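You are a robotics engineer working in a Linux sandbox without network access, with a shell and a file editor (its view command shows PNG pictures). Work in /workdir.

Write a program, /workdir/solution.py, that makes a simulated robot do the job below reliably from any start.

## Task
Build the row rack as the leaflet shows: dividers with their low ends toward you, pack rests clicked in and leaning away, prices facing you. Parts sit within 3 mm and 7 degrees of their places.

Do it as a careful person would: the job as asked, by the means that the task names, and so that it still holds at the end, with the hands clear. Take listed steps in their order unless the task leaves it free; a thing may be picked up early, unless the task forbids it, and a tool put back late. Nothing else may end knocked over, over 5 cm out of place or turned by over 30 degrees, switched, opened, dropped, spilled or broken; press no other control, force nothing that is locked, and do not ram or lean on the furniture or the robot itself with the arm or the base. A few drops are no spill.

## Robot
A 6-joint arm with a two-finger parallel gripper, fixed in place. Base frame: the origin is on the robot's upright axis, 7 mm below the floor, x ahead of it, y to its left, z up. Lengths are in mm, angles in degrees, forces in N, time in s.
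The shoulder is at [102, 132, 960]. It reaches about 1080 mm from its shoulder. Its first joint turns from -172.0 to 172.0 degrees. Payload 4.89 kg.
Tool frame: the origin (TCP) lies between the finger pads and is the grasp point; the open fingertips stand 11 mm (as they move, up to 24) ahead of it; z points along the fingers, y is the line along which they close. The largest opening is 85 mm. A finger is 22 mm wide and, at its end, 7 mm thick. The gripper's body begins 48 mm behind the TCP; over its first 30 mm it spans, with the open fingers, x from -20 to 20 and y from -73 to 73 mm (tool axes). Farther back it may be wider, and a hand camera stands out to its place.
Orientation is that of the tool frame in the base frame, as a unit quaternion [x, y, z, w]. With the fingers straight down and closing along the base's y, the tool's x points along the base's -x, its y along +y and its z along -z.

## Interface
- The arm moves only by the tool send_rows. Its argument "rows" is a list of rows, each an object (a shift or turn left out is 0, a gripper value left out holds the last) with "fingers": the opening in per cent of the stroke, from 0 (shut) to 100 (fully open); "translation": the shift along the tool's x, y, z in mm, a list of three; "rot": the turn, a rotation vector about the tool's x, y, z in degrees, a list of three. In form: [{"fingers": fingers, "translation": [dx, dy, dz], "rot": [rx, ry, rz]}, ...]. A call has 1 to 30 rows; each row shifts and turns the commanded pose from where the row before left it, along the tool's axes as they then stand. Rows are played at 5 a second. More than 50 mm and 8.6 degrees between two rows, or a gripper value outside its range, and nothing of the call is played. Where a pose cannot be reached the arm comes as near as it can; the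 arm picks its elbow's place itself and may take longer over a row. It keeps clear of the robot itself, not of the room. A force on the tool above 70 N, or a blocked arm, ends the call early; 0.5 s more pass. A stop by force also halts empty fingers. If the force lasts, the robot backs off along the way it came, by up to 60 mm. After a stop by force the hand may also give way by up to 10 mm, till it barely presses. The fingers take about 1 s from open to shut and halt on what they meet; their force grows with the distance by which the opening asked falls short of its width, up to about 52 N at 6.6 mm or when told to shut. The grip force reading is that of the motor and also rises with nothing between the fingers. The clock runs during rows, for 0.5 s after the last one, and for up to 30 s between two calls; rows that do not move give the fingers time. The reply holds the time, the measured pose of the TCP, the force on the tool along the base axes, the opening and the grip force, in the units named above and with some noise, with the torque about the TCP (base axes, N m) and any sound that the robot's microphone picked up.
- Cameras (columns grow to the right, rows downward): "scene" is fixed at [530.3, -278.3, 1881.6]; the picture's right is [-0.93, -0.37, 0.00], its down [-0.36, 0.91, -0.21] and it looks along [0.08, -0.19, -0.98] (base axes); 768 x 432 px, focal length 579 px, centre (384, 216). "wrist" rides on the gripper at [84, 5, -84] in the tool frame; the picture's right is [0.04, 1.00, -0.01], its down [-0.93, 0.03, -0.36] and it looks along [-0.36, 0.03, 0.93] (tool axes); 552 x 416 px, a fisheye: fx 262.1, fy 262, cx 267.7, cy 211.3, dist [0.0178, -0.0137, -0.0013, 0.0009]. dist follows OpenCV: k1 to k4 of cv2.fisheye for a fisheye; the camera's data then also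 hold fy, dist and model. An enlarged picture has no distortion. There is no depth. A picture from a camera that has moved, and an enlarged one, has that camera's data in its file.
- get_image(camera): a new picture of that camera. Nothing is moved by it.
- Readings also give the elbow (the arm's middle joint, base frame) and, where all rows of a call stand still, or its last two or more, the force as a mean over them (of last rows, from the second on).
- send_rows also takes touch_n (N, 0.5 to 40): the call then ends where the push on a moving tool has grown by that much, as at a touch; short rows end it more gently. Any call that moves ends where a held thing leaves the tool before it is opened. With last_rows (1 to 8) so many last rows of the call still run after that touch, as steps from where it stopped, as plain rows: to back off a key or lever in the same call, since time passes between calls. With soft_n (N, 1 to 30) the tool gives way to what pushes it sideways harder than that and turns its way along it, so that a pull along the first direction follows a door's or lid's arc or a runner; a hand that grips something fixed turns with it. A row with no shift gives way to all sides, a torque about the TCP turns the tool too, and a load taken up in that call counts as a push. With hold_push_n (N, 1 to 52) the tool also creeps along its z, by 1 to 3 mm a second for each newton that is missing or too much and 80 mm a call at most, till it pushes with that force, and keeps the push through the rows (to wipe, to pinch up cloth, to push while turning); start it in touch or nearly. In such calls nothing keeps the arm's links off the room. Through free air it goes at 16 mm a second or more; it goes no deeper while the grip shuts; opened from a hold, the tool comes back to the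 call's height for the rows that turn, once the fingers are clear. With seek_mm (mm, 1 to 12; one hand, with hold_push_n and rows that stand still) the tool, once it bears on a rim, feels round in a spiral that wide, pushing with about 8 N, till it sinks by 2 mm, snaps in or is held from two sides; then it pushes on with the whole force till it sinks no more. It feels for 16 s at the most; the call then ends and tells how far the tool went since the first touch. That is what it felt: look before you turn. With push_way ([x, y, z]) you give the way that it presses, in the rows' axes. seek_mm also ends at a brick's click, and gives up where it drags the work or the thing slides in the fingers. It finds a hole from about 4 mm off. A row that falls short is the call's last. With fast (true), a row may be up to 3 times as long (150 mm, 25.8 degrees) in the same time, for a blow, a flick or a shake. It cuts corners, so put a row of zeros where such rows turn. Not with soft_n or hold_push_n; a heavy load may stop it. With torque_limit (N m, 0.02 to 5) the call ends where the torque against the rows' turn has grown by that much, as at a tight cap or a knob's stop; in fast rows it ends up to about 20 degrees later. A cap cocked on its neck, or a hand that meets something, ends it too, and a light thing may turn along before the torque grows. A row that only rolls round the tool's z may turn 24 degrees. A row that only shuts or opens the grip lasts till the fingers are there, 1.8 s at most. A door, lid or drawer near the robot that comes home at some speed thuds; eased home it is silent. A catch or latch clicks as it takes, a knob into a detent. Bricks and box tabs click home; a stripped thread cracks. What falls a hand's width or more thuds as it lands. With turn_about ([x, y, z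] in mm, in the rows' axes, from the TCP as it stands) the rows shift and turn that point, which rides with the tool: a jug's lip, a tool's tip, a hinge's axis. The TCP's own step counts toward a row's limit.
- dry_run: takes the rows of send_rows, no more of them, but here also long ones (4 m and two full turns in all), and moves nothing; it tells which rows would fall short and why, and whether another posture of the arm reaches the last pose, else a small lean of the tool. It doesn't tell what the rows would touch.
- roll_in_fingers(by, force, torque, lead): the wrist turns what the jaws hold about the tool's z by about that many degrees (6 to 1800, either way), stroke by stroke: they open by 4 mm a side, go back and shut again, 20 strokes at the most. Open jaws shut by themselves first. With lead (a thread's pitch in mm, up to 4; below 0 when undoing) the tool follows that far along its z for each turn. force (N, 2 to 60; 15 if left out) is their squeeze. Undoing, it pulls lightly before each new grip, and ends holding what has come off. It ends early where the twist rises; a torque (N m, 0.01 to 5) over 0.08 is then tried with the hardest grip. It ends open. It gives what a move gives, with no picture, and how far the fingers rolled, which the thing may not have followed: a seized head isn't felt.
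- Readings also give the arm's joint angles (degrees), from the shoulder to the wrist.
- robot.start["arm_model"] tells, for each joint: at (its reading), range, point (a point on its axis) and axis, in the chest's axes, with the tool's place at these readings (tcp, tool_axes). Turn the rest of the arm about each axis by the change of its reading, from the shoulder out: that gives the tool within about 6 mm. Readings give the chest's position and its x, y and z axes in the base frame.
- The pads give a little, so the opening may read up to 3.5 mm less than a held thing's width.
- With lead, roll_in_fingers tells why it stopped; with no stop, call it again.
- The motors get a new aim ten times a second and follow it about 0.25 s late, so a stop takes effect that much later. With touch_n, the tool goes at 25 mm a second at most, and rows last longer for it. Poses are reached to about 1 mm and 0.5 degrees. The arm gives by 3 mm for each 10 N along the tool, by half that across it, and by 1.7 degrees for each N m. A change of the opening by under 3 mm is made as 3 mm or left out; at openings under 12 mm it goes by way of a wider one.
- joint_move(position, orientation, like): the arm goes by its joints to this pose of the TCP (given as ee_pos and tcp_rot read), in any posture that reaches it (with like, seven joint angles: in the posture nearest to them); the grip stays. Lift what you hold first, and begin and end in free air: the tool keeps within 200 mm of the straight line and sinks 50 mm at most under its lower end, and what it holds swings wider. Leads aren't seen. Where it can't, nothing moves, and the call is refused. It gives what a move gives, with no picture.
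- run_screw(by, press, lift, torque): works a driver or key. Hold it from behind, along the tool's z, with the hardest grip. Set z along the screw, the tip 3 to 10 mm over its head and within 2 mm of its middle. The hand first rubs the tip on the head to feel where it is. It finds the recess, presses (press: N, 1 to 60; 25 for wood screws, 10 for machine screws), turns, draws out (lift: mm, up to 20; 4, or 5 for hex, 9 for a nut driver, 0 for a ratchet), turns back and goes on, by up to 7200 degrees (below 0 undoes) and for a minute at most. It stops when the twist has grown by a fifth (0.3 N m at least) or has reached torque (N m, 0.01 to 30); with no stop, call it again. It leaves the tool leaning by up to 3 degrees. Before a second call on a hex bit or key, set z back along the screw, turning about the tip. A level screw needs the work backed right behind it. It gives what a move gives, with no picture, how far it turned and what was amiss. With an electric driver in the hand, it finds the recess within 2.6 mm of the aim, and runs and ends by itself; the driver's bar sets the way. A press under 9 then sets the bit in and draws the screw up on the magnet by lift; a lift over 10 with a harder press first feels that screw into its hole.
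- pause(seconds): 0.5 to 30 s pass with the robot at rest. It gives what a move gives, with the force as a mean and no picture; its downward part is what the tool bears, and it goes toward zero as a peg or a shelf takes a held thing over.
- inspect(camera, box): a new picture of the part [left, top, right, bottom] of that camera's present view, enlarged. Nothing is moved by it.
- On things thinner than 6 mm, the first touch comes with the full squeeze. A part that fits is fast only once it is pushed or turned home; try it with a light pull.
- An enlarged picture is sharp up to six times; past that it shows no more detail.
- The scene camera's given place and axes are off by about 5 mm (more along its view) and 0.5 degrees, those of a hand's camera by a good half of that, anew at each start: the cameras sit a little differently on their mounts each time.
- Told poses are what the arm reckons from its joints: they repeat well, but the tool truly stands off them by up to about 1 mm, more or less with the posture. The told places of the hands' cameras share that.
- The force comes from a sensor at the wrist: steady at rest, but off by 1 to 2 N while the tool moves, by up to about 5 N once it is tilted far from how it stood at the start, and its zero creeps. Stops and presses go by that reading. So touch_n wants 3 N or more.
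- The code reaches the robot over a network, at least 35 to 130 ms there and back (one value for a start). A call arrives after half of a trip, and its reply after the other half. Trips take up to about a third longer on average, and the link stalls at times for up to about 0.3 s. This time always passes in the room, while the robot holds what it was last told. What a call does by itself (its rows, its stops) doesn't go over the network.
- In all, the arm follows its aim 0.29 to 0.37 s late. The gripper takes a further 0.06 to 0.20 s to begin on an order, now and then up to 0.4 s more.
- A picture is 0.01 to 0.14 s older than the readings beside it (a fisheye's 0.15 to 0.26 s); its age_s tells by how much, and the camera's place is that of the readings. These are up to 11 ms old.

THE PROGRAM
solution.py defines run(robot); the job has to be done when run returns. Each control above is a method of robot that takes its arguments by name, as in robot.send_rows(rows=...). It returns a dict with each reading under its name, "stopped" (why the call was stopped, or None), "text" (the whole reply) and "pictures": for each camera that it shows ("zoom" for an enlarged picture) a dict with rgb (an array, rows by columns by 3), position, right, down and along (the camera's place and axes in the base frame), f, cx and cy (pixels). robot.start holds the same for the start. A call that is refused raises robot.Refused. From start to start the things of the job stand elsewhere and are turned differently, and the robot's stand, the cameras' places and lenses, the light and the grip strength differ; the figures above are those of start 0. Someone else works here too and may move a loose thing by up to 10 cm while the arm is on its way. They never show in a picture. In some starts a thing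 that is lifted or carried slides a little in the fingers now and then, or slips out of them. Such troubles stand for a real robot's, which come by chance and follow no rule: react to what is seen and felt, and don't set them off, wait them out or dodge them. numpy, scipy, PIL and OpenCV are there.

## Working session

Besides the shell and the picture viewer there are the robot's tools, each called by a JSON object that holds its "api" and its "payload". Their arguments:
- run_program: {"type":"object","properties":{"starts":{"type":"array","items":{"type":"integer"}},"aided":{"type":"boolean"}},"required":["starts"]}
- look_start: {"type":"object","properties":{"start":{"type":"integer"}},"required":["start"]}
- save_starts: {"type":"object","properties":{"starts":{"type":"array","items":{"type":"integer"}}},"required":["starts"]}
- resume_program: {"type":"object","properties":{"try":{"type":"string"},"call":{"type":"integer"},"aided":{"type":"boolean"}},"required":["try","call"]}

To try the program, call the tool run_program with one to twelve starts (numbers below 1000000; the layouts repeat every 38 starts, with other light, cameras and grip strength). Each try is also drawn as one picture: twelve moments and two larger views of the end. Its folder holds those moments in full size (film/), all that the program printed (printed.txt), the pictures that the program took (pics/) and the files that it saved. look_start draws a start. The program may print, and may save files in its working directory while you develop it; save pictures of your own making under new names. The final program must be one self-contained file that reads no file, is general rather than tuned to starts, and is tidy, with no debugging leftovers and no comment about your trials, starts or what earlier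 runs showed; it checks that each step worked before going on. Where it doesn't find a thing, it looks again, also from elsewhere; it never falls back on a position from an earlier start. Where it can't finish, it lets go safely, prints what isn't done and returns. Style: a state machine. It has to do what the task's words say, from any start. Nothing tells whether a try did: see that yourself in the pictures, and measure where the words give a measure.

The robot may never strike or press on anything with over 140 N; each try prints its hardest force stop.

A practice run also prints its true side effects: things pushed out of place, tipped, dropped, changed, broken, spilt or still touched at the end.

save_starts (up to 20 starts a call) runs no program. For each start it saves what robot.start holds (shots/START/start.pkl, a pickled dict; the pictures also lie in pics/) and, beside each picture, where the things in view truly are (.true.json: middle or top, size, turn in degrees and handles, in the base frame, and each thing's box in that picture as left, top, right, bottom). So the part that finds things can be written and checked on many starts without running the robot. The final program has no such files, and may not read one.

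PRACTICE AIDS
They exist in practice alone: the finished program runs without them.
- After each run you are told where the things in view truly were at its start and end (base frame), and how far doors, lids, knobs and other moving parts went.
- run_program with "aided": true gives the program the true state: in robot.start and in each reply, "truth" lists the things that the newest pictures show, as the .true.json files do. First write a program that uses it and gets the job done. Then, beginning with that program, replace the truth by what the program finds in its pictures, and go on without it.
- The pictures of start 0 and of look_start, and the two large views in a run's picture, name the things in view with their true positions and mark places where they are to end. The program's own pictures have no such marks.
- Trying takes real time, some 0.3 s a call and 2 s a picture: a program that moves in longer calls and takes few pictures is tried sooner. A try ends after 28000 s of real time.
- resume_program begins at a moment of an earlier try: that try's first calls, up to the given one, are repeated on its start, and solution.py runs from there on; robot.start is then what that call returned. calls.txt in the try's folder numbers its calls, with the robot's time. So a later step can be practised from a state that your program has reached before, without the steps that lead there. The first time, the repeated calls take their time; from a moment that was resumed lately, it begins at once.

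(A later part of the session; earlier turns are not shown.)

```bash
cd /workdir && cat src/50_world.py src/60_survey.py
```

```text
# --------------------------------------------------------------------------- what stands where

MARGINS = (0.0, 1.5, 3.0, 6.0, 9.0, 15.0)   # sideways clearances that are told apart
BODY_LEVEL = 3                              # the hand's body always keeps at least this one of them
TALLEST = 125.0                             # what has not been looked at is taken to be this high
BACK_WALL = 320.0                           # nothing goes farther back than the leaflet's top
HEADROOM, HEADROOM_FROM = 570.0, -60.0      # the arm stays this low over the back of the table


class Terrain:
    """The heights of all that stands on the table, mapped in the board's frame."""
    CELL, LOW, HIGH = 1.5, np.array([-720.0, -600.0]), np.array([840.0, 420.0])

    def __init__(self, board, table, things, clutter=()):
        self.into = inverse(board)
        heights = np.full(self.cells(self.HIGH) + 1, table, np.float32)
        clutter = apply(self.into, np.reshape(clutter, (-1, 3)))
        np.maximum.at(heights, tuple(self.cells(clutter).T), clutter[:, 2])
        heights = cv2.morphologyEx(cv2.dilate(heights, None), cv2.MORPH_CLOSE, np.ones((25, 25)))
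        heights[:, self.cells(np.array([0, BACK_WALL]))[1]:] = 2000
        for thing in things:
            for solid in thing.shape.solids:
                self.add(heights, apply(self.into @ thing.T, solid))
        self.levels = [cv2.dilate(heights, cv2.getStructuringElement(cv2.MORPH_ELLIPSE, (size, size)))
                       for size in (2 * int(margin / self.CELL) + 1 for margin in MARGINS)]
        reach = np.hypot(*np.mgrid[-5:6, -5:6]) * 8 * self.CELL
        self.for_links = ndimage.grey_dilation(self.levels[-1][::8, ::8], footprint=reach < LINK_RADIUS,
                                               structure=np.sqrt(np.maximum(LINK_RADIUS ** 2 - reach ** 2, 0)))

    def cells(self, points):
        return ((np.clip(points[..., :2], self.LOW, self.HIGH) - self.LOW) / self.CELL + 0.5).astype(int)

    def add(self, heights, corners):
        cells = self.cells(corners)
        low, high = cells.min(axis=0), cells.max(axis=0) + 1
        covered = np.zeros(high - low, np.uint8)
        cv2.fillConvexPoly(covered, cv2.convexHull((cells - low)[:, ::-1].astype(np.int32)), 1)
        inside = np.argwhere(covered) + low
        planes = ConvexHull(corners).equations
        planes = planes[planes[:, 2] > 0.15]
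        top = (-((inside * self.CELL + self.LOW) @ planes[:, :2].T + planes[:, 3]) / planes[:, 2]).min(axis=1)
        heights[tuple(inside.T)] = np.maximum(heights[tuple(inside.T)], top)

    def above(self, points, level=0):
        """How high points are over the heights within one of the margins."""
        points = apply(self.into, points)
        cells = self.cells(points)
        return points[..., 2] - self.levels[level][cells[..., 0], cells[..., 1]]

    def clears_links(self, spheres):
        spheres = apply(self.into, spheres)
        cells = self.cells(spheres) // 8
        low_enough = (spheres[..., 2] + LINK_RADIUS < HEADROOM) | (spheres[..., 1] + LINK_RADIUS < HEADROOM_FROM)
        return np.all(low_enough & (spheres[..., 2] > self.for_links[cells[..., 0], cells[..., 1]] + 5), axis=-1)

    def room(self, poses, hand):
        """The widest margin that the hand keeps at each pose; negative where it would hit something."""
        room, alive = np.full(len(poses), -1.0), np.arange(len(poses))
        for level, margin in enumerate(MARGINS):
            alive = alive[self.above(apply(poses[alive], hand.finger_points), level).min(axis=1) > 0]
            if level == 0 or level > BODY_LEVEL:
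                alive = alive[self.above(apply(poses[alive], hand.body_points), max(level, BODY_LEVEL)).min(axis=1) > 2]
            room[alive] = margin
        return room


class Part(Thing):
    """A part of the kit; its pose is None while it is held or lost."""

    def __init__(self, kind, likeness, homes):
        super().__init__(kind.shape, None)
        self.kind, self.likeness, self.homes = kind, likeness, homes
        self.home = None        # the one of its homes that it has been seen to sit in
        self.last_spot = None   # where it was when it got lost
        self.haunts = []        # poses to look at first if it is lost
        self.clicked = False    # whether a pack rest has been pressed home where it now is
        self.price_seen = 0.0   # how much evidence there is that a fence stands this way round
        self.tries = 0


class World:
    """All that is known of the table."""

    def __init__(self, base, scale):
        self.scale = scale
        self.base = Thing(base_shape(scale), base)
        self.board = Thing(board_shape(scale), levelled(base))
        self.leaflet = Thing(leaflet_shape(850, 1.08), self.on_board(*LEAFLET_FOOT) @ turn(X * LEAFLET_SLOPE))
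        self.parts = []
        self.clutter = None   # points on things that don't belong to the kit, once they have been looked for

    def on_board(self, x, y, z):
        return self.board.T @ shift(*self.scale * np.array([x, y, z]))

    def on_base(self, x, y, z):
        return self.base.T @ shift(*self.scale * np.array([x, y, z]))

    def ground(self, points):
        """The points on the table, the board or the base under some points."""
        bare = Terrain(self.board.T, TABLE_TOP * self.scale, [self.board, self.base])
        return points - np.outer(bare.above(points, BODY_LEVEL), Z)

    def things(self, but=None):
        return [t for t in (self.board, self.base, self.leaflet, *self.parts) if t is not but and t.T is not None]

    def terrain(self, but=None):
        if self.clutter is None:
            return Terrain(self.board.T, TALLEST, [self.leaflet])
        return Terrain(self.board.T, TABLE_TOP * self.scale, self.things(but), self.clutter)


# --------------------------------------------------------------------------- getting about

LIFTS = (0, 25, 50, 80, 120, 170)


class Mover:
    """Takes the hand, and what it holds, clear of everything to a pose or to a place to look from."""

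    def __init__(self, arm, eyes):
        self.arm, self.eyes, self.kinematics = arm, eyes, arm.kinematics
        self.world = None
        self.load = None   # the held part, with its pose in the tool frame

    def swing(self, start, end):
        """Poses, a row apart, by which the joints turn evenly from one pose to another; None if out of reach."""
        q, spare = self.kinematics.solve(np.array([start, end]))
        if spare.min() < -1:
            return None
        poses = self.kinematics.forward(np.linspace(*q, 13))
        longest = np.max([np.divide(gap(a, b), (ROW_MM, ROW_DEG)) for a, b in zip(poses, poses[1:])])
        return self.kinematics.forward(np.linspace(*q, int(12 * longest) + 2))

    def airy(self, poses, hand, terrain, height=10.0):
        """At which poses the arm, the hand and its load are well clear of everything."""
        points = [hand.finger_points, hand.body_points]
        if self.load:
            points.append(apply(self.load.T, self.load.shape.points))
        q, spare = self.kinematics.solve(poses)
        clear = terrain.above(apply(poses, np.vstack(points)), len(MARGINS) - 1).min(axis=1) > height
        return clear & (spare > -1) & terrain.clears_links(self.kinematics.spheres(q))

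    def routes(self, start, goal, hand, terrain):
        """Clear ways up, across and down from one pose to another, the lowest first."""
        for first, last in sorted(itertools.product(LIFTS, LIFTS), key=sum):
            up, over = shift(z=first) @ start, shift(z=last) @ goal
            if self.airy(np.array([up, over]), hand, terrain).all():
                path = self.swing(up, over)
                between = [blend(a, b, 0.5) for a, b in zip(path, path[1:])]
                if self.airy(np.array([*path, *between]), hand, terrain).all():
                    rise = self.arm.steps(start, up, 25) + [up] if first else []
                    sink = [over] + self.arm.steps(over, goal, 25) if last else []
                    yield [*rise, *path[1:], *sink]

    def travel(self, goals, opening=None):
        """Goes to the first of the goals to which there is a way."""
        hand = self.arm.hand(*sorted((self.arm.opening, opening or self.arm.opening)))
        terrain = self.world.terrain()
        for goal in goals:
            path = next(filter(self.arm.can_follow, self.routes(self.arm.aim, goal, hand, terrain)), None)
            if path:
                self.arm.follow(path, opening, settle=3)
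                self.arm.settle_aim()
                return
        raise Trouble("there is no clear way for the arm")

    def park(self):
        """Draws the arm back to where it leaves the scene camera the freest view of the table."""
        camera, origin = self.eyes.scene_camera, self.kinematics.origin
        if self.world:
            height, watched = self.world.board.T[2, 3] + 190, apply(self.world.board.T, disc(1, 0.25) * (450, 300, 0))
        else:
            height = self.arm.aim[2, 3]
            watched = camera[:3, 3] + camera[:3, 2] * (height - 300 - camera[2, 3]) / camera[2, 2] + disc(300, 75)
        ahead = heading(watched.mean(axis=0) - origin)
        poses = np.array([shift(*origin[:2], height) @ turn(Z * (ahead + aside)) @ frame(-X, -Z, X * radius)
                          for aside in range(-30, 61, 10) for radius in (340, 400)])
        q, spare = self.kinematics.solve(poses)
        links = self.kinematics.spheres(q)[:, :, None] - camera[:3, 3]
        freedom = np.minimum(angle_between(links, watched - camera[:3, 3]), 10).mean(axis=(1, 2))
        order = np.argsort(1e-4 * np.abs(q - self.arm.joints).max(axis=1) - freedom * (spare > 0))
        if self.world:
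            self.travel(poses[order[:8]])
        else:
            self.arm.follow(list(self.swing(self.arm.aim, poses[order[0]])[1:]))

    def look_at(self, target, distance, earlier=(), like=None, facing=None, but=None):
        """Brings the wrist camera before a point: from a new side, near the tool pose like, or off an edge-on face."""
        board, camera = self.world.board.T, self.arm.camera
        poses = []
        for yaw, lean, aside in itertools.product(range(0, 360, 15), (0, 18, 36), (-0.4, 0, 0.4)):
            T = board @ turn(Z * yaw) @ frame(X, -Z) @ turn(-Y * lean)
            poses.append(shift(*target - apply(T @ camera, distance * unit((aside, -0.25, 1)))) @ T)
        poses = np.array(poses)
        poses = poses[self.airy(poses, self.arm.hand(STROKE), self.world.terrain(), 15.0)]
        q, spare = self.kinematics.solve(poses)
        eyes = (poses @ camera)[:, :3, 3]
        wish = self.kinematics.solve((self.arm.aim if like is None else like)[None])[0]
        cost = np.abs(q - wish).max(axis=1) + 0.2 * np.abs(q - wish).sum(axis=1) + 60 * ramp(spare, 8, 0)
        for view in earlier:
            cost += 400 * ramp(angle_between(eyes - target, view.eye - target), 40, 0)
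        if facing is not None:
            cost += 600 * ramp(np.abs(unit(eyes - target) @ facing), 0.33, 0)
        probes = target + grid((-15, 15), (-15, 15), (0, 10))
        for thing in self.world.things(but):
            if thing in self.world.parts and np.linalg.norm(thing.middle - target) < 150:
                cost += [150 * thing.hides(eye, probes).mean() for eye in eyes]
        self.travel(poses[np.argsort(cost)[:6]], None if self.load else STROKE)


# --------------------------------------------------------------------------- the base, the board and the cameras

LEVEL = (6, 6, 3, 0.05, 0.05, 2)   # freedom of a thing that lies flat
WRIST_PLAY, SCENE_PLAY = (3, 3, 3, 0.4, 0.4, 0.4), (5, 5, 10, 0.5, 0.5, 0.5)
OPEN_PADS = Shape([[(across * x, side * (STROKE / 2 + y), z) for across in (-1, 1) for y in (0, 6.75)
                    for x, z in ((9.25, 10), (10.75, 1.25), (10.75, -26.5))] for side in (-1, 1)], spacing=2.0)


def onto_level(view, uv, height):
    rays = view.rays(uv)
    return view.eye + rays * ((height - view.eye[2]) / rays[..., 2:])


def spot_base(view, builder):
    """The pose of the base, a white oblong with slots, in a scene picture, as if its scale were 1; or None."""
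    shape = base_shape(1.0)
    length, width = np.ptp(shape.corners, axis=0)[:2]
    grey = cv2.morphologyEx(view.rgb.min(axis=2), cv2.MORPH_CLOSE, np.ones((5, 5)))
    grey = cv2.morphologyEx(grey, cv2.MORPH_OPEN, cv2.getStructuringElement(cv2.MORPH_ELLIPSE, (15, 15)))
    guesses = []
    for level in range(70, 250, 15):
        for contour in cv2.findContours(np.uint8(grey > level), cv2.RETR_LIST, cv2.CHAIN_APPROX_SIMPLE)[0]:
            if not 2000 < cv2.contourArea(contour) < 40000:
                continue
            flat = np.float32((onto_level(view, contour[:, 0], view.eye[2] - 1000) - view.eye)[:, :2])
            centre, sides, angle = cv2.minAreaRect(flat)
            oblong = abs(min(sides) / max(sides) * length / width - 1) < 0.15
            if oblong and cv2.contourArea(flat) > 0.85 * sides[0] * sides[1]:
                T = shift(*view.eye + np.array([*centre, -1000]) * length / max(sides))
                T = T @ turn(Z * (angle if sides[0] > sides[1] else angle + 90))
                guesses.append(T if T[:3, 1] @ (T[:3, 3] - builder) > 0 else T @ turn(Z * 180))
    fits = [refine([view], shape, T, (30, 30, 30, 0.1, 0.1, 3), (6, 4, 3, 2), white=True) for T in guesses]
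    scores = [support([view], shape, T, white=True) for T in fits]
    return fits[np.argmax(scores)] if fits and max(scores) > 0.45 else None


def sight_base(view, shape, near, radius):
    """The base's edge points (at scale 1) and their pixels, from a fit to this view alone; None without a match."""
    guesses = [shift(*farther * (near[:3, 3] - view.eye)) @ near @ turn(Z * yaw)
               for farther in np.linspace(-1, 1, 21) * radius / 350 for yaw in (-1.5, 0, 1.5)]
    fits = [refine([view], shape, T, (9, 9, 9, 2, 2, 2), (6, 4, 3, 2, 1.5, 1, 0.7), white=True)
            for _, T in search([view], shape, brightness, guesses, disc(radius, 2.5), 2.5, keep=3, count=180)]
    scores = [support([view], shape, T, white=True) for T in fits]
    if max(scores) < 0.55:
        return None
    chosen, _, uv, _ = outline_in(view, shape, fits[np.argmax(scores)], ())
    return view, shape.points[chosen] / shape.scale, uv


def sight_pads(view):
    """The edge points of the open fingers' pads and their pixels in a wrist picture; None without a match."""
    tool, view.in_front, view.spheres = view.in_front[0].T, [], np.zeros((0, 3))
    seen = refine([view], OPEN_PADS, tool, (3, 3, 3, 0.01, 0.01, 0.01), (4, 3, 2, 1.5, 1, 0.7, 0.5))
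    if support([view], OPEN_PADS, seen, slack=0.3) < 0.6:
        return None
    chosen, _, uv, _ = outline_in(view, OPEN_PADS, seen, ())
    return view, apply(tool, OPEN_PADS.points[chosen]), uv


def calibrate(eyes, sightings, pads, base):
    """Fits the base's pose and scale together with the way both cameras sit."""
    wrist, scene = eyes.mounts["wrist"], eyes.mounts["scene"]
    base, sigma = levelled(base), np.array((50, 50, 50, 2, 2, 5, 0.04, *WRIST_PLAY, *SCENE_PLAY))

    def misses(x):
        rows = [x / sigma]
        placed = [(view, apply(base @ twist(x), points * (1 + x[6])), uv) for view, points, uv in filter(None, sightings)]
        for view, points, uv in (*placed, *filter(None, pads)):
            camera = view.told @ twist(x[7:13] if view.mount is wrist else x[13:])
            rows.append(0.4 * (view.project(points, camera) - uv).ravel() / view.magnification(points.mean(axis=0)))
        return np.concatenate(rows)

    best = least_squares(misses, np.zeros(len(sigma)), x_scale=sigma).x
    wrist[:], scene[:] = best[7:13], best[13:]
    return base @ twist(best), 1 + best[6]


def place_board(world, views):
    """Finds the board round about the base, which need not lie square or flat on it."""
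    board = world.board
    guesses = [board.T @ shift(z=z) @ turn(Z * yaw) for z in (0, -4, -8, -12, -16) for yaw in range(-6, 7)]
    fits = [refine(views, board.shape, T, LEVEL, (4, 3, 2, 1.5, 1), [world.base])
            for _, T in search(views, board.shape, anything, guesses, disc(24, 3), 3, [world.base], 2, 180)]
    board.T = max(fits, key=lambda T: support(views, board.shape, T, [world.base]))


def from_above(world, point, distance, yaw, lean=0):
    """A tool pose with the wrist camera about that far from a point, on the builder's side of the fingers."""
    return pose(world.board.T[:3, :3], point) @ turn(Z * yaw) @ frame(-Y, -Z) @ turn(-Y * lean) @ shift(z=85 - distance)


def survey(mover, eyes, first_yaw):
    """Finds the base and the board, and calibrates the cameras on the base."""
    base = spot_base(eyes.whole_scene(), mover.kinematics.origin)
    if base is None:
        raise Trouble("the base is not to be seen")
    world = mover.world = World(base, 1.0)
    sightings = [sight_base(eyes.zoom("scene", world.base.corners), world.base.shape, base, 10)]
    pads = []
    for yaw, lean, distance in ((0, 18, 320), (80, 0, 280), (-10, 36, 260), (-90, 18, 280)):
        doubt = 20 if any(sightings[1:]) else 55
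        mover.look_at(world.base.middle, distance, like=from_above(world, world.base.middle, distance, first_yaw + yaw, lean))
        view = eyes.zoom("wrist", world.base.corners, doubt)
        sightings.append(sight_base(view, world.base.shape, world.base.T, doubt))
        pads.append(sight_pads(eyes.zoom("wrist", apply(mover.arm.tool, OPEN_PADS.corners), 6)))
        world = mover.world = World(*calibrate(eyes, sightings, pads, world.base.T))
    views = [s[0] for s in sightings if s]
    if not sightings[0] or len(views) < 4 or support(views, world.base.shape, world.base.T, white=True) < 0.55:
        raise Trouble("the pictures of the base do not agree")
    white = apply(world.base.T, grid(range(-140, 141, 7), range(-35, 51, 7), [0]))
    for tint in eyes.tints.values():
        rgb = np.vstack([view.colours(white[view.shows(white)]) for view in views if view.tint is tint])
        rgb = rgb[rgb.max(axis=1) <= max(245, np.percentile(rgb.max(axis=1), 30))]
        tint *= np.median(rgb / rgb.mean(axis=1, keepdims=True).clip(1), axis=0)
    place_board(world, views)
    return world, views
```

```bash
cd /workdir && cat src/65_find.py src/66_clutter.py src/67_track.py src/70_plan.py
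```

```text
# --------------------------------------------------------------------------- finding the leaflet and the parts

SEEN, SURE = 0.5, 0.68   # shares of its edges that show where a part may be, and where it surely is
BASELINE = 35.0          # between pictures that are compared for heights
COARSE, FINE = (5, 4, 3, 2, 1.5, 1), (2, 2, 1.5, 1)

Match = collections.namedtuple("Match", "score T views", defaults=(0.0, None, ()))


def scene_tiles(mover, eyes):
    """Sharp pictures of the whole table from the scene camera, with the arm out of the way."""
    mover.park()
    return [eyes.zoom("scene", apply(mover.world.board.T, block(x, y, 540, 320, [TABLE_TOP])))
            for x in (-200, 340) for y in (-250, 70)]


def triple_of(mover, eyes, spot):
    """Three wide wrist pictures round a spot, from the present pose and from a little aside in two ways."""
    here, triple = mover.arm.aim, [eyes.zoom("wrist", spot + disc(300, 100))]
    for aside in BASELINE * mover.world.board.T[:3, :2].T:
        mover.travel([shift(*aside) @ here, shift(*-aside) @ here])
        triple.append(eyes.zoom("wrist", spot + disc(300, 100)))
    return triple


def overviews(mover, eyes, yaw):
    """Triples of pictures that together show the whole table."""
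    world, triples = mover.world, []
    for x, y in ((-150, -240), (-240, 0), (20, 20), (260, 40), (470, 0), (440, -220), (170, -240)):
        spot = world.on_board(x, y, MAT_TOP)[:3, 3]
        mover.look_at(spot, 330, like=from_above(world, spot, 330, yaw))
        triples.append(triple_of(mover, eyes, spot))
    return triples


def place_leaflet(world, views):
    """Finds the leaflet: the stretch of paper that leans somewhere behind the board."""
    stand, along = world.on_board(*LEAFLET_FOOT) @ turn(X * LEAFLET_SLOPE), np.arange(-500, 500, 2)
    strip = apply(stand, grid(along, range(25, 45, 4), [0]))
    paper = np.cumsum(resemblance(views, paperiness, strip).reshape(len(along), -1).mean(axis=1) - 0.45)
    right = np.argmax(paper - np.minimum.accumulate(paper))
    left, right = along[np.argmin(paper[:right + 1])], along[right]
    size, T = (right - left) / LEAFLET_SIZE[0], stand @ shift((left + right) / 2)
    if not 0.75 < size < 1.3:
        raise Trouble("the leaflet is not to be seen")
    cameras = [view.camera for view in views]
    x = fit(views, leaflet_shape(LEAFLET_SIZE[0], size), lambda v: (T @ twist(v) @ np.diag([*[1 + v[6]] * 3, 1]), cameras),
            (10, 10, 10, 0.3, 0.3, 0.3, 0.03), (20, 16, 12, 9, 6, 4, 3), white=True)
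    world.leaflet = Thing(leaflet_shape(LEAFLET_SIZE[0], size * (1 + x[6])), T @ twist(x))


def read_leaflet(world, views):
    """The colours of the fences that the leaflet draws, from left to right."""
    sheet, colours = world.leaflet, []
    to_paper = -34 * sheet.T[:3, 1]
    for spots in DRAWN_FENCES:
        patches = [apply(sheet.T, sheet.shape.scale * (grid(range(-11, 12), range(-8, 9), [0]) + at)) for at in spots]
        tones = [chroma(view.colours(patch)).mean() - chroma(view.colours(patch + to_paper)).mean()
                 for view in views for patch in patches if view.shows(np.vstack([patch, patch + to_paper])).all()]
        colours.append(complex(np.median(np.real(tones or 0)), np.median(np.imag(tones or 0))))
    if min(map(abs, colours)) < 0.03 or min(abs(np.angle(a / b)) for a, b in itertools.combinations(colours, 2)) < 0.5:
        raise Trouble("the colours on the leaflet can't be told apart")
    return colours


def best_of(matches):
    return max(matches, key=lambda match: match.score, default=Match())


def best_match(views, world, part, guesses):
    """How well the pictures bear out the best of some guesses at a part's pose, and that pose made exact."""
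    shape, others = part.shape, world.things(part)
    inner = 0.8 * shape.points[::4] + 0.2 * shape.points.mean(axis=0)

    def match(T, reaches):
        near = clearest(views, apply(T, shape.middle), 7)
        T = refine(near, shape, T, (5, 5, 5, 8, 8, 8), reaches, others)
        overlaps = any(other.shape.distance(apply(inverse(other.T) @ T, inner)).clip(0).mean() < 4
                       for other in others if other in world.parts)
        coloured = ramp(resemblance(near, part.likeness, apply(T, inner), others).mean(), 0, 0.35)
        return Match(support(near, shape, T, others) * coloured * (not overlaps), T, near)

    best = best_of(match(T, reaches) for T in guesses for reaches in (COARSE, FINE))
    for _ in range(2):
        if 0.3 < best.score < 0.88:   # the fit may have caught an edge next to the right one
            steps = np.vstack([np.eye(3), -np.eye(3)]) * 2.5
            best = best_of([best, *(match(best.T @ shift(*step), FINE) for step in steps)])
    return best


def standing_guesses(views, world, part, spots, yaws):
    """The likeliest upright poses of a plate round about some spots of the board."""
    poses = [world.on_board(0, 0, MAT_TOP + 1.5) @ turn(Z * yaw) for yaw in yaws]
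    offsets = world.scale * spots @ world.board.T[:3, :3].T
    return [T for _, T in search(views, part.shape, part.likeness, poses, offsets, 2, world.things(part), 4)]


def likely_spots(views, world, part, points, count):
    """The middles of those clusters of raised points that are coloured most like a part."""
    points = points[np.unique(np.round(points / 4), axis=0, return_index=True)[1]]
    weights, spots = 0.05 + resemblance(views, part.likeness, points, world.things(part)), []
    near = KDTree(points).query_ball_point(points, part.shape.radius)
    while len(spots) < count and weights.any():
        cluster = max(near, key=lambda members: weights[members].sum())
        spots.append(np.average(points[cluster], axis=0, weights=weights[cluster]))
        weights[cluster] = 0
    return spots


def lying_guesses(views, world, part, spots, rises):
    """The likeliest poses of a part that lies about some spots, on the ground there or raised off it."""
    offsets = (world.ground(spots) + np.outer(rises, Z)[:, None]).reshape(-1, 3)
    lying = [turn(Z * yaw) @ T for yaw in range(0, 360, 8) for T in part.kind.lying]
    return [T for _, T in search(views, part.shape, part.likeness, lying, offsets, 3, world.things(part), 8)]


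def turn_by_price(views, world, part):
    """Settles which way round a fence stands: its price label is white, its other face is coloured."""
    label = apply(part.T, world.scale * grid(range(-30, 31, 4), [0], range(20, 33, 3)))
    for view in views:
        shown, facing = view.shows(label, world.things(part)), unit(part.middle - view.eye) @ part.T[:3, 1]
        plain = ramp(np.abs(chroma(view.colours(label[shown] - np.sign(facing) * PLATE / 2 * part.T[:3, 1]))), 0.17, 0.3)
        part.price_seen += np.sign(facing) * ramp(abs(facing), 0.15, 0.35) * np.sum(1 - 2 * plain) / len(label)
    if part.price_seen < 0:
        part.T, part.price_seen = part.T @ turn(Z * 180), -part.price_seen
    if part.price_seen < 0.7:
        raise Trouble("it can't be seen which face of the fence has the price")


def take_stock(views, world):
    """Looks for each part where such parts are laid out; those that aren't seen there keep no pose."""
    def adopt(part, guesses):
        match = best_match(views, world, part, guesses)
        part.T = match.T if match.score > SEEN else None

    rests, dividers, fences = (list(same) for _, same in itertools.groupby(world.parts, lambda part: part.kind))
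    for part, at in zip(dividers, DIVIDER_HOLDERS):
        adopt(part, [world.on_board(*at, HOLDER_FLOOR) @ turn(Z * yaw) @ turn(X * lean)
                     for yaw in (-90, 90) for lean in (-4, 0, 4)])
    for part in fences:
        adopt(part, standing_guesses(views, world, part, grid(range(-170, 171, 2), range(-190, -100, 2), [0]),
                                     range(-24, 25, 3)))
    spots = likely_spots(views, world, rests[0], unexplained(world, world.clutter), 6)
    found = [best_match(views, world, rests[0], lying_guesses(clearest(views, spot, 5), world, rests[0],
                                                              spot + disc(30, 3), (-4, 0, 4, 9, 14))) for spot in spots]
    for part in rests:
        adopt(part, [match.T for match in found if match.score > SEEN])
    world.clutter = unexplained(world, world.clutter)


def relief(world, first, *others):
    """Points over the table, at the heights at which a picture's detail agrees with pictures from a little apart."""
    def blur(image, sigma):
        return cv2.GaussianBlur(image, (0, 0), sigma)

    heights = world.on_board(0, 0, TABLE_TOP)[2, 3] + np.arange(-12, 180, 3)
    detail, *beside = (blur(view.tone, 1.0) - blur(view.tone, 3.0) for view in (first, *others))
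    square, size = np.float32(first.centre + block(0, 0, 100, 100, [0])[:, :2]), tuple(first.size.tolist())
    costs = np.zeros((len(heights), *size[::-1]), np.float32)
    for cost, height in zip(costs, heights):
        for view, image in zip(others, beside):
            warp = cv2.getPerspectiveTransform(np.float32(view.project(onto_level(first, square, height))), square)
            cost += blur(cv2.transform(np.square(cv2.warpPerspective(image, warp, size) - detail), np.ones((1, 3))), 2)
    best, least = costs.argmin(axis=0), costs.min(axis=0)
    costs[np.abs(np.arange(len(heights))[:, None, None] - best) < 6] = np.inf
    sure = (least < 0.4 * blur(dot(detail, detail), 2)) & (costs.min(axis=0) > 2.2 * least + 0.008)
    slope = cv2.morphologyEx(blur(first.tone, 1.0), cv2.MORPH_GRADIENT, np.ones((3, 3))).sum(axis=2)
    sure &= slope > 0.7 * cv2.dilate(slope, np.ones((17, 17)))   # only the edge itself that made the match
    points = onto_level(first, np.argwhere(sure)[:, ::-1], heights[best[sure], None])
    return points[first.shows(points) & (KDTree(points).query_ball_point(points, 7, return_length=True) > 9)]


def unexplained(world, points):
    """The points that stand proud of all known things."""
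    return points[Terrain(world.board.T, TABLE_TOP * world.scale, world.things()).above(points, BODY_LEVEL) > 7]


# --------------------------------------------------------------------------- keeping track of things

def views_of(mover, eyes, points, distance, margin, count, **wishes):
    """Wrist pictures of some points from several sides."""
    views = []
    for _ in range(count):
        mover.look_at((points.min(axis=0) + points.max(axis=0)) / 2, distance, views, **wishes)
        views.append(eyes.zoom("wrist", points, margin))
    return views


def track_host(views, mover, host, radius):
    """Updates the pose of the base or the board, and of what is fitted; tells whether it was seen within a radius."""
    world, white = mover.world, host is mover.world.base
    others = world.things(host) + ([Thing(mover.load.shape, mover.arm.tool @ mover.load.T)] if mover.load else [])
    turned = [host.T @ turn(Z * yaw) for yaw in 1.5 * np.arange(-(radius // 6), radius // 6 + 1)]
    guesses = search(views, host.shape, anything, turned, disc(radius, 2.5), 2.5, others, 2, 180)
    fits = [refine(views, host.shape, T, (3, 3, 0.05, 0.02, 0.02, 1), (3, 2, 1.5, 1, 0.7), others, white)
            for T in (host.T, *(T for _, T in guesses))]
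    scores = [support(views, host.shape, T, others, white) for T in fits]
    if max(scores) < 0.45:
        return False
    host.T = fits[np.argmax(scores)]
    for part in world.parts:
        part.T = part.home.T if part.home else part.T
    return True


def find_hosts(mover, eyes):
    """Finds the board and the base anew after one of them has been moved."""
    world = mover.world
    views = views_of(mover, eyes, world.base.corners, 360, 120, 3)
    if not (track_host(views, mover, world.board, 120) and track_host(views, mover, world.base, 120)):
        raise Trouble("the base is no longer to be seen")


def nearby_guesses(views, world, part, T):
    """The likeliest poses of a part near one, or near its look-alike that is turned over."""
    middle, guesses = apply(T, part.shape.middle), [T]
    offsets = np.vstack([disc(16, 2) + Z * rise for rise in (-6, -3, 0, 3, 6)])
    for start in (T, T @ part.kind.turned_over):
        poses = [shift(*middle) @ turn(rotvec) @ shift(*-middle) @ start
                 for rotvec in grid((-8, 0, 8), (-8, 0, 8), range(-12, 13, 4))]
        guesses += [T for _, T in search(views, part.shape, part.likeness, poses, offsets, 2, world.things(part), 3)]
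    return guesses


def look_closely(mover, eyes, part, guess):
    """Matches a part to pictures from near by, about where it is guessed to be."""
    facing = None if part.kind.name == "pack rest" else guess[:3, 1]
    views = views_of(mover, eyes, apply(guess, part.shape.corners), 200, 35, 3, facing=facing, but=part)
    return best_match(views, mover.world, part, nearby_guesses(views, mover.world, part, guess))


def tumbled_guesses(views, world, part, spot):
    """The likeliest poses of a part that stands or leans near a spot, in any way."""
    poses = [pose(rotation) @ shift(*-part.shape.middle) for rotation in Rotation.random(3000, 1).as_matrix()]
    poses += [turn(Z * yaw) @ shift(*-part.shape.middle) for yaw in range(0, 360, 8)]
    spots = np.vstack([spot + disc(30, 5) + Z * rise for rise in range(-24, 9, 8)])
    return [T for _, T in search(clearest(views, spot, 3), part.shape, part.likeness, poses, spots, 5,
                                 world.things(part), 12, 36)]


def candidates(world, part, triples, area):
    """The likeliest poses of a lost part in wide pictures of an area."""
    views, chosen = [triple[0] for triple in triples], []
    raised = unexplained(world, np.vstack([relief(world, *triple) for triple in triples]))
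    guesses = [[T] for T in lying_guesses(views, world, part, area, [0])]
    guesses += [tumbled_guesses(views, world, part, spot) for spot in likely_spots(views, world, part, raised, 3)]
    for match in sorted((best_match(views, world, part, some) for some in guesses), key=lambda match: -match.score):
        if match.score > 0.7 * SEEN and all(max(gap(match.T, T)) > 10 for T in chosen):
            chosen.append(match.T)
    return chosen[:3]


def candidates_near(mover, eyes, part, spot):
    spot, triples = mover.world.ground(spot[None])[0], []
    for _ in range(3):
        mover.look_at(spot, 300, [triple[0] for triple in triples])
        triples.append(triple_of(mover, eyes, spot))
    return candidates(mover.world, part, triples, spot + disc(170, 3))


def candidates_anywhere(mover, eyes, part):
    table = apply(mover.world.board.T, grid(*(np.arange(low, high, 3) for low, high in zip(*TABLE)), [0]))
    return candidates(mover.world, part, overviews(mover, eyes, 5 * part.tries), table)


# --------------------------------------------------------------------------- planning how a part gets home
# A part that can't be set in with the grip that lifts it is put down on the way and taken anew: one hop each time.

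HOVER = 40.0      # how far off a grip or a place the hand stops to look
HOP_COST = 70.0
LEANS = (0, -7, 7, -14, 14)   # a loose part squares itself up to fingers that lean this much


class Place:
    """A pose for a part on the base or the board, sunk some depth into a hole."""

    def __init__(self, host, at, orientation, depth):
        scale = host.shape.scale
        self.host, self.local, self.depth = host, shift(*scale * np.array(at)) @ orientation, scale * depth

    @property
    def T(self):
        return self.host.T @ self.local

    @property
    def up(self):
        return self.host.T[:3, 2]


def kit_parts(world, arm, colours):
    """The parts, with the places where each may sit, in the order of the leaflet's steps."""
    def homes(holes, yaw):
        return [Place(world.base, (*at, -SLOT_DEPTH), turn(Z * yaw), SLOT_DEPTH) for at in holes]

    rest, divider, fence = (kind(world.scale, arm) for kind in (rest_kind, divider_kind, fence_kind))
    sockets, slots = homes(SOCKETS, 0), homes(DIVIDER_SLOTS, 90)
    return [*(Part(rest, blackness, sockets) for _ in sockets), *(Part(divider, greyness, slots) for _ in slots),
            *(Part(fence, hue_likeness(colour), [home]) for colour, home in zip(colours, homes(FENCE_SLOTS, 0)))]


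def stopovers(world, kind):
    """Groups of places to put a part down on its way; from each group it can go on to an earlier one."""
    board, flips = world.board, [np.eye(4), turn(Z * 180)]
    if kind.name == "pack rest":
        groups = [[Place(board, (*at, HOLDER_TOP - SLOT_DEPTH), flip, SLOT_DEPTH) for at in REST_HOLDERS for flip in flips],
                  [Place(world.base, (*at, -SLOT_DEPTH), flips[1], SLOT_DEPTH) for at in SOCKETS]]
    else:
        slots = [(at, flip @ turn(Z * 90)) for at in DIVIDER_HOLDERS for flip in flips]
        slots += [(at, flip) for at in FENCE_HOLDERS for flip in flips if kind.name == "fence"]
        half = kind.shape.corners[:, 0].max()
        ends = [shift(-7, 0, half) @ turn(-Y * 90)] if kind.name == "divider" else [
            shift(-side * kind.shape.middle[2], 0, half) @ turn(Y * side * 90) for side in (-1, 1)]
        groups = [[Place(board, (*at, HOLDER_FLOOR), along @ stance, 12.3) for at, along in slots for stance in stances]
                  for stances in ([np.eye(4)], ends)]
    spots = sorted(grid(range(-150, 251, 100), (-240, -300), [TABLE_TOP]).tolist(), key=lambda at: abs(at[0] - 100))
    return groups + [[Place(board, at, turn(Z * yaw) @ lying, 0) for yaw in range(0, 360, 30) for lying in kind.lying]
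                     for at in spots]


def way_out(tools):
    """The direction nearest to straight up in which open fingers leave a part."""
    closing = tools[..., :3, 1]
    return unit(Z - closing * closing[..., 2:])


def leaned(angle):
    """Leans the hand toward one of its fingers, about their tips."""
    return shift(z=17 - 0.3 * abs(angle)) @ turn(X * angle) @ shift(z=-17)


def grip_costs(arm, terrain, kind, T, wanted, lean=0):
    """How awkward each of the wanted grips is on a part at pose T; infinite where the hand can't get there."""
    costs = np.full(len(kind.grips), np.inf)
    tools = T @ kind.grips @ leaned(lean)
    wanted = wanted & (tools[:, 2, 2] < 0.05) & (np.abs(tools[:, 2, 1]) < 0.8)
    for width in np.unique(kind.widths[wanted]):
        chosen = np.flatnonzero(wanted & (kind.widths == width))
        hand, cost = arm.hand(width, width + CLEARANCE), np.zeros(len(costs))
        for distance in (0, HOVER / 2, HOVER + 20):
            poses = tools[chosen]
            poses[:, :3, 3] += distance * way_out(poses)
            q, spare = arm.kinematics.solve(poses)
            good = (spare > 0) & terrain.clears_links(arm.kinematics.spheres(q))
            chosen, poses, spare = chosen[good], poses[good], spare[good]
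            room = terrain.room(poses, hand)
            own = arm.hand(width + CLEARANCE).shape.distance(apply(inverse(poses) @ T, kind.probes))
            cost[chosen] = np.maximum(cost[chosen], 50 * ramp(room, 9, 0) ** 2 + 30 * ramp(spare, 6, 0))
            chosen = chosen[(room >= 0) & (own.min(axis=1, initial=9) > 1)]
        costs[chosen] = cost[chosen] + 0.15 * angle_between(tools[chosen, :3, 2], -Z)
    for off in (inverse(bad) @ tools for bad in arm.bad_poses):
        costs += 40 * ramp(np.linalg.norm(off[:, :3, 3], axis=1) + 0.5 * angle_between(off[:, :3, 2], Z), 30, 0)
    return costs


def vacant(terrain, shape, place):
    """Whether nothing but its host is where a part would be at a place."""
    points = apply(place.T, shape.points)
    proud = apply(place.local, shape.points)[:, 2]
    proud = proud - proud.min() - place.depth
    return terrain.above(points[proud > -0.5], 2 if place.depth else len(MARGINS) - 1).min() > -2.5


def plan_hop(arm, world, part, takes):
    """The grip and the place of the first hop on the cheapest way home, given what each grip costs to take now."""
    kind, terrain = part.kind, world.terrain(but=part)
    homes = [home for home in part.homes if all(other.home is not home for other in world.parts)]
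    homes.sort(key=lambda home: gap(home.T, arm.tool if part.T is None else part.T)[0])
    onward, targets = np.full(len(takes), np.inf), np.full(len(takes), None)
    for stage, group in enumerate([homes, *stopovers(world, kind)]):
        if np.min(takes + onward) < (min(stage, 3) + 0.3) * 1.3 * HOP_COST:
            break
        known = onward.copy()
        for rank, place in enumerate(group):
            if stage == 0 or vacant(terrain, kind.shape, place):
                wanted = np.isfinite(takes) | np.isfinite(known) | (place.depth > 0)
                here = grip_costs(arm, terrain, kind, place.T, wanted)
                here = here + kind.costs + (HOP_COST + np.min(here + known) if stage else 5 * rank)
                targets[here < onward], onward = place, np.minimum(here, onward)
    best = np.argmin(takes + onward)
    return (best, targets[best]) if np.isfinite(takes[best] + onward[best]) else None


def plan_take(arm, world, part):
    """The tool pose and the grip with which to take a part, and the place to take it to."""
    kind, terrain = part.kind, world.terrain(but=part)
    takes = np.array([grip_costs(arm, terrain, kind, part.T, True, lean) + 8 * abs(lean) for lean in LEANS])
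    hop = plan_hop(arm, world, part, takes.min(axis=0)) if np.isfinite(takes).any() else None
    if hop is None:
        raise Trouble(f"there is no way to take the {kind.name} home")
    grip, place = hop
    return part.T @ kind.grips[grip] @ leaned(LEANS[np.argmin(takes[:, grip])]), grip, place
```

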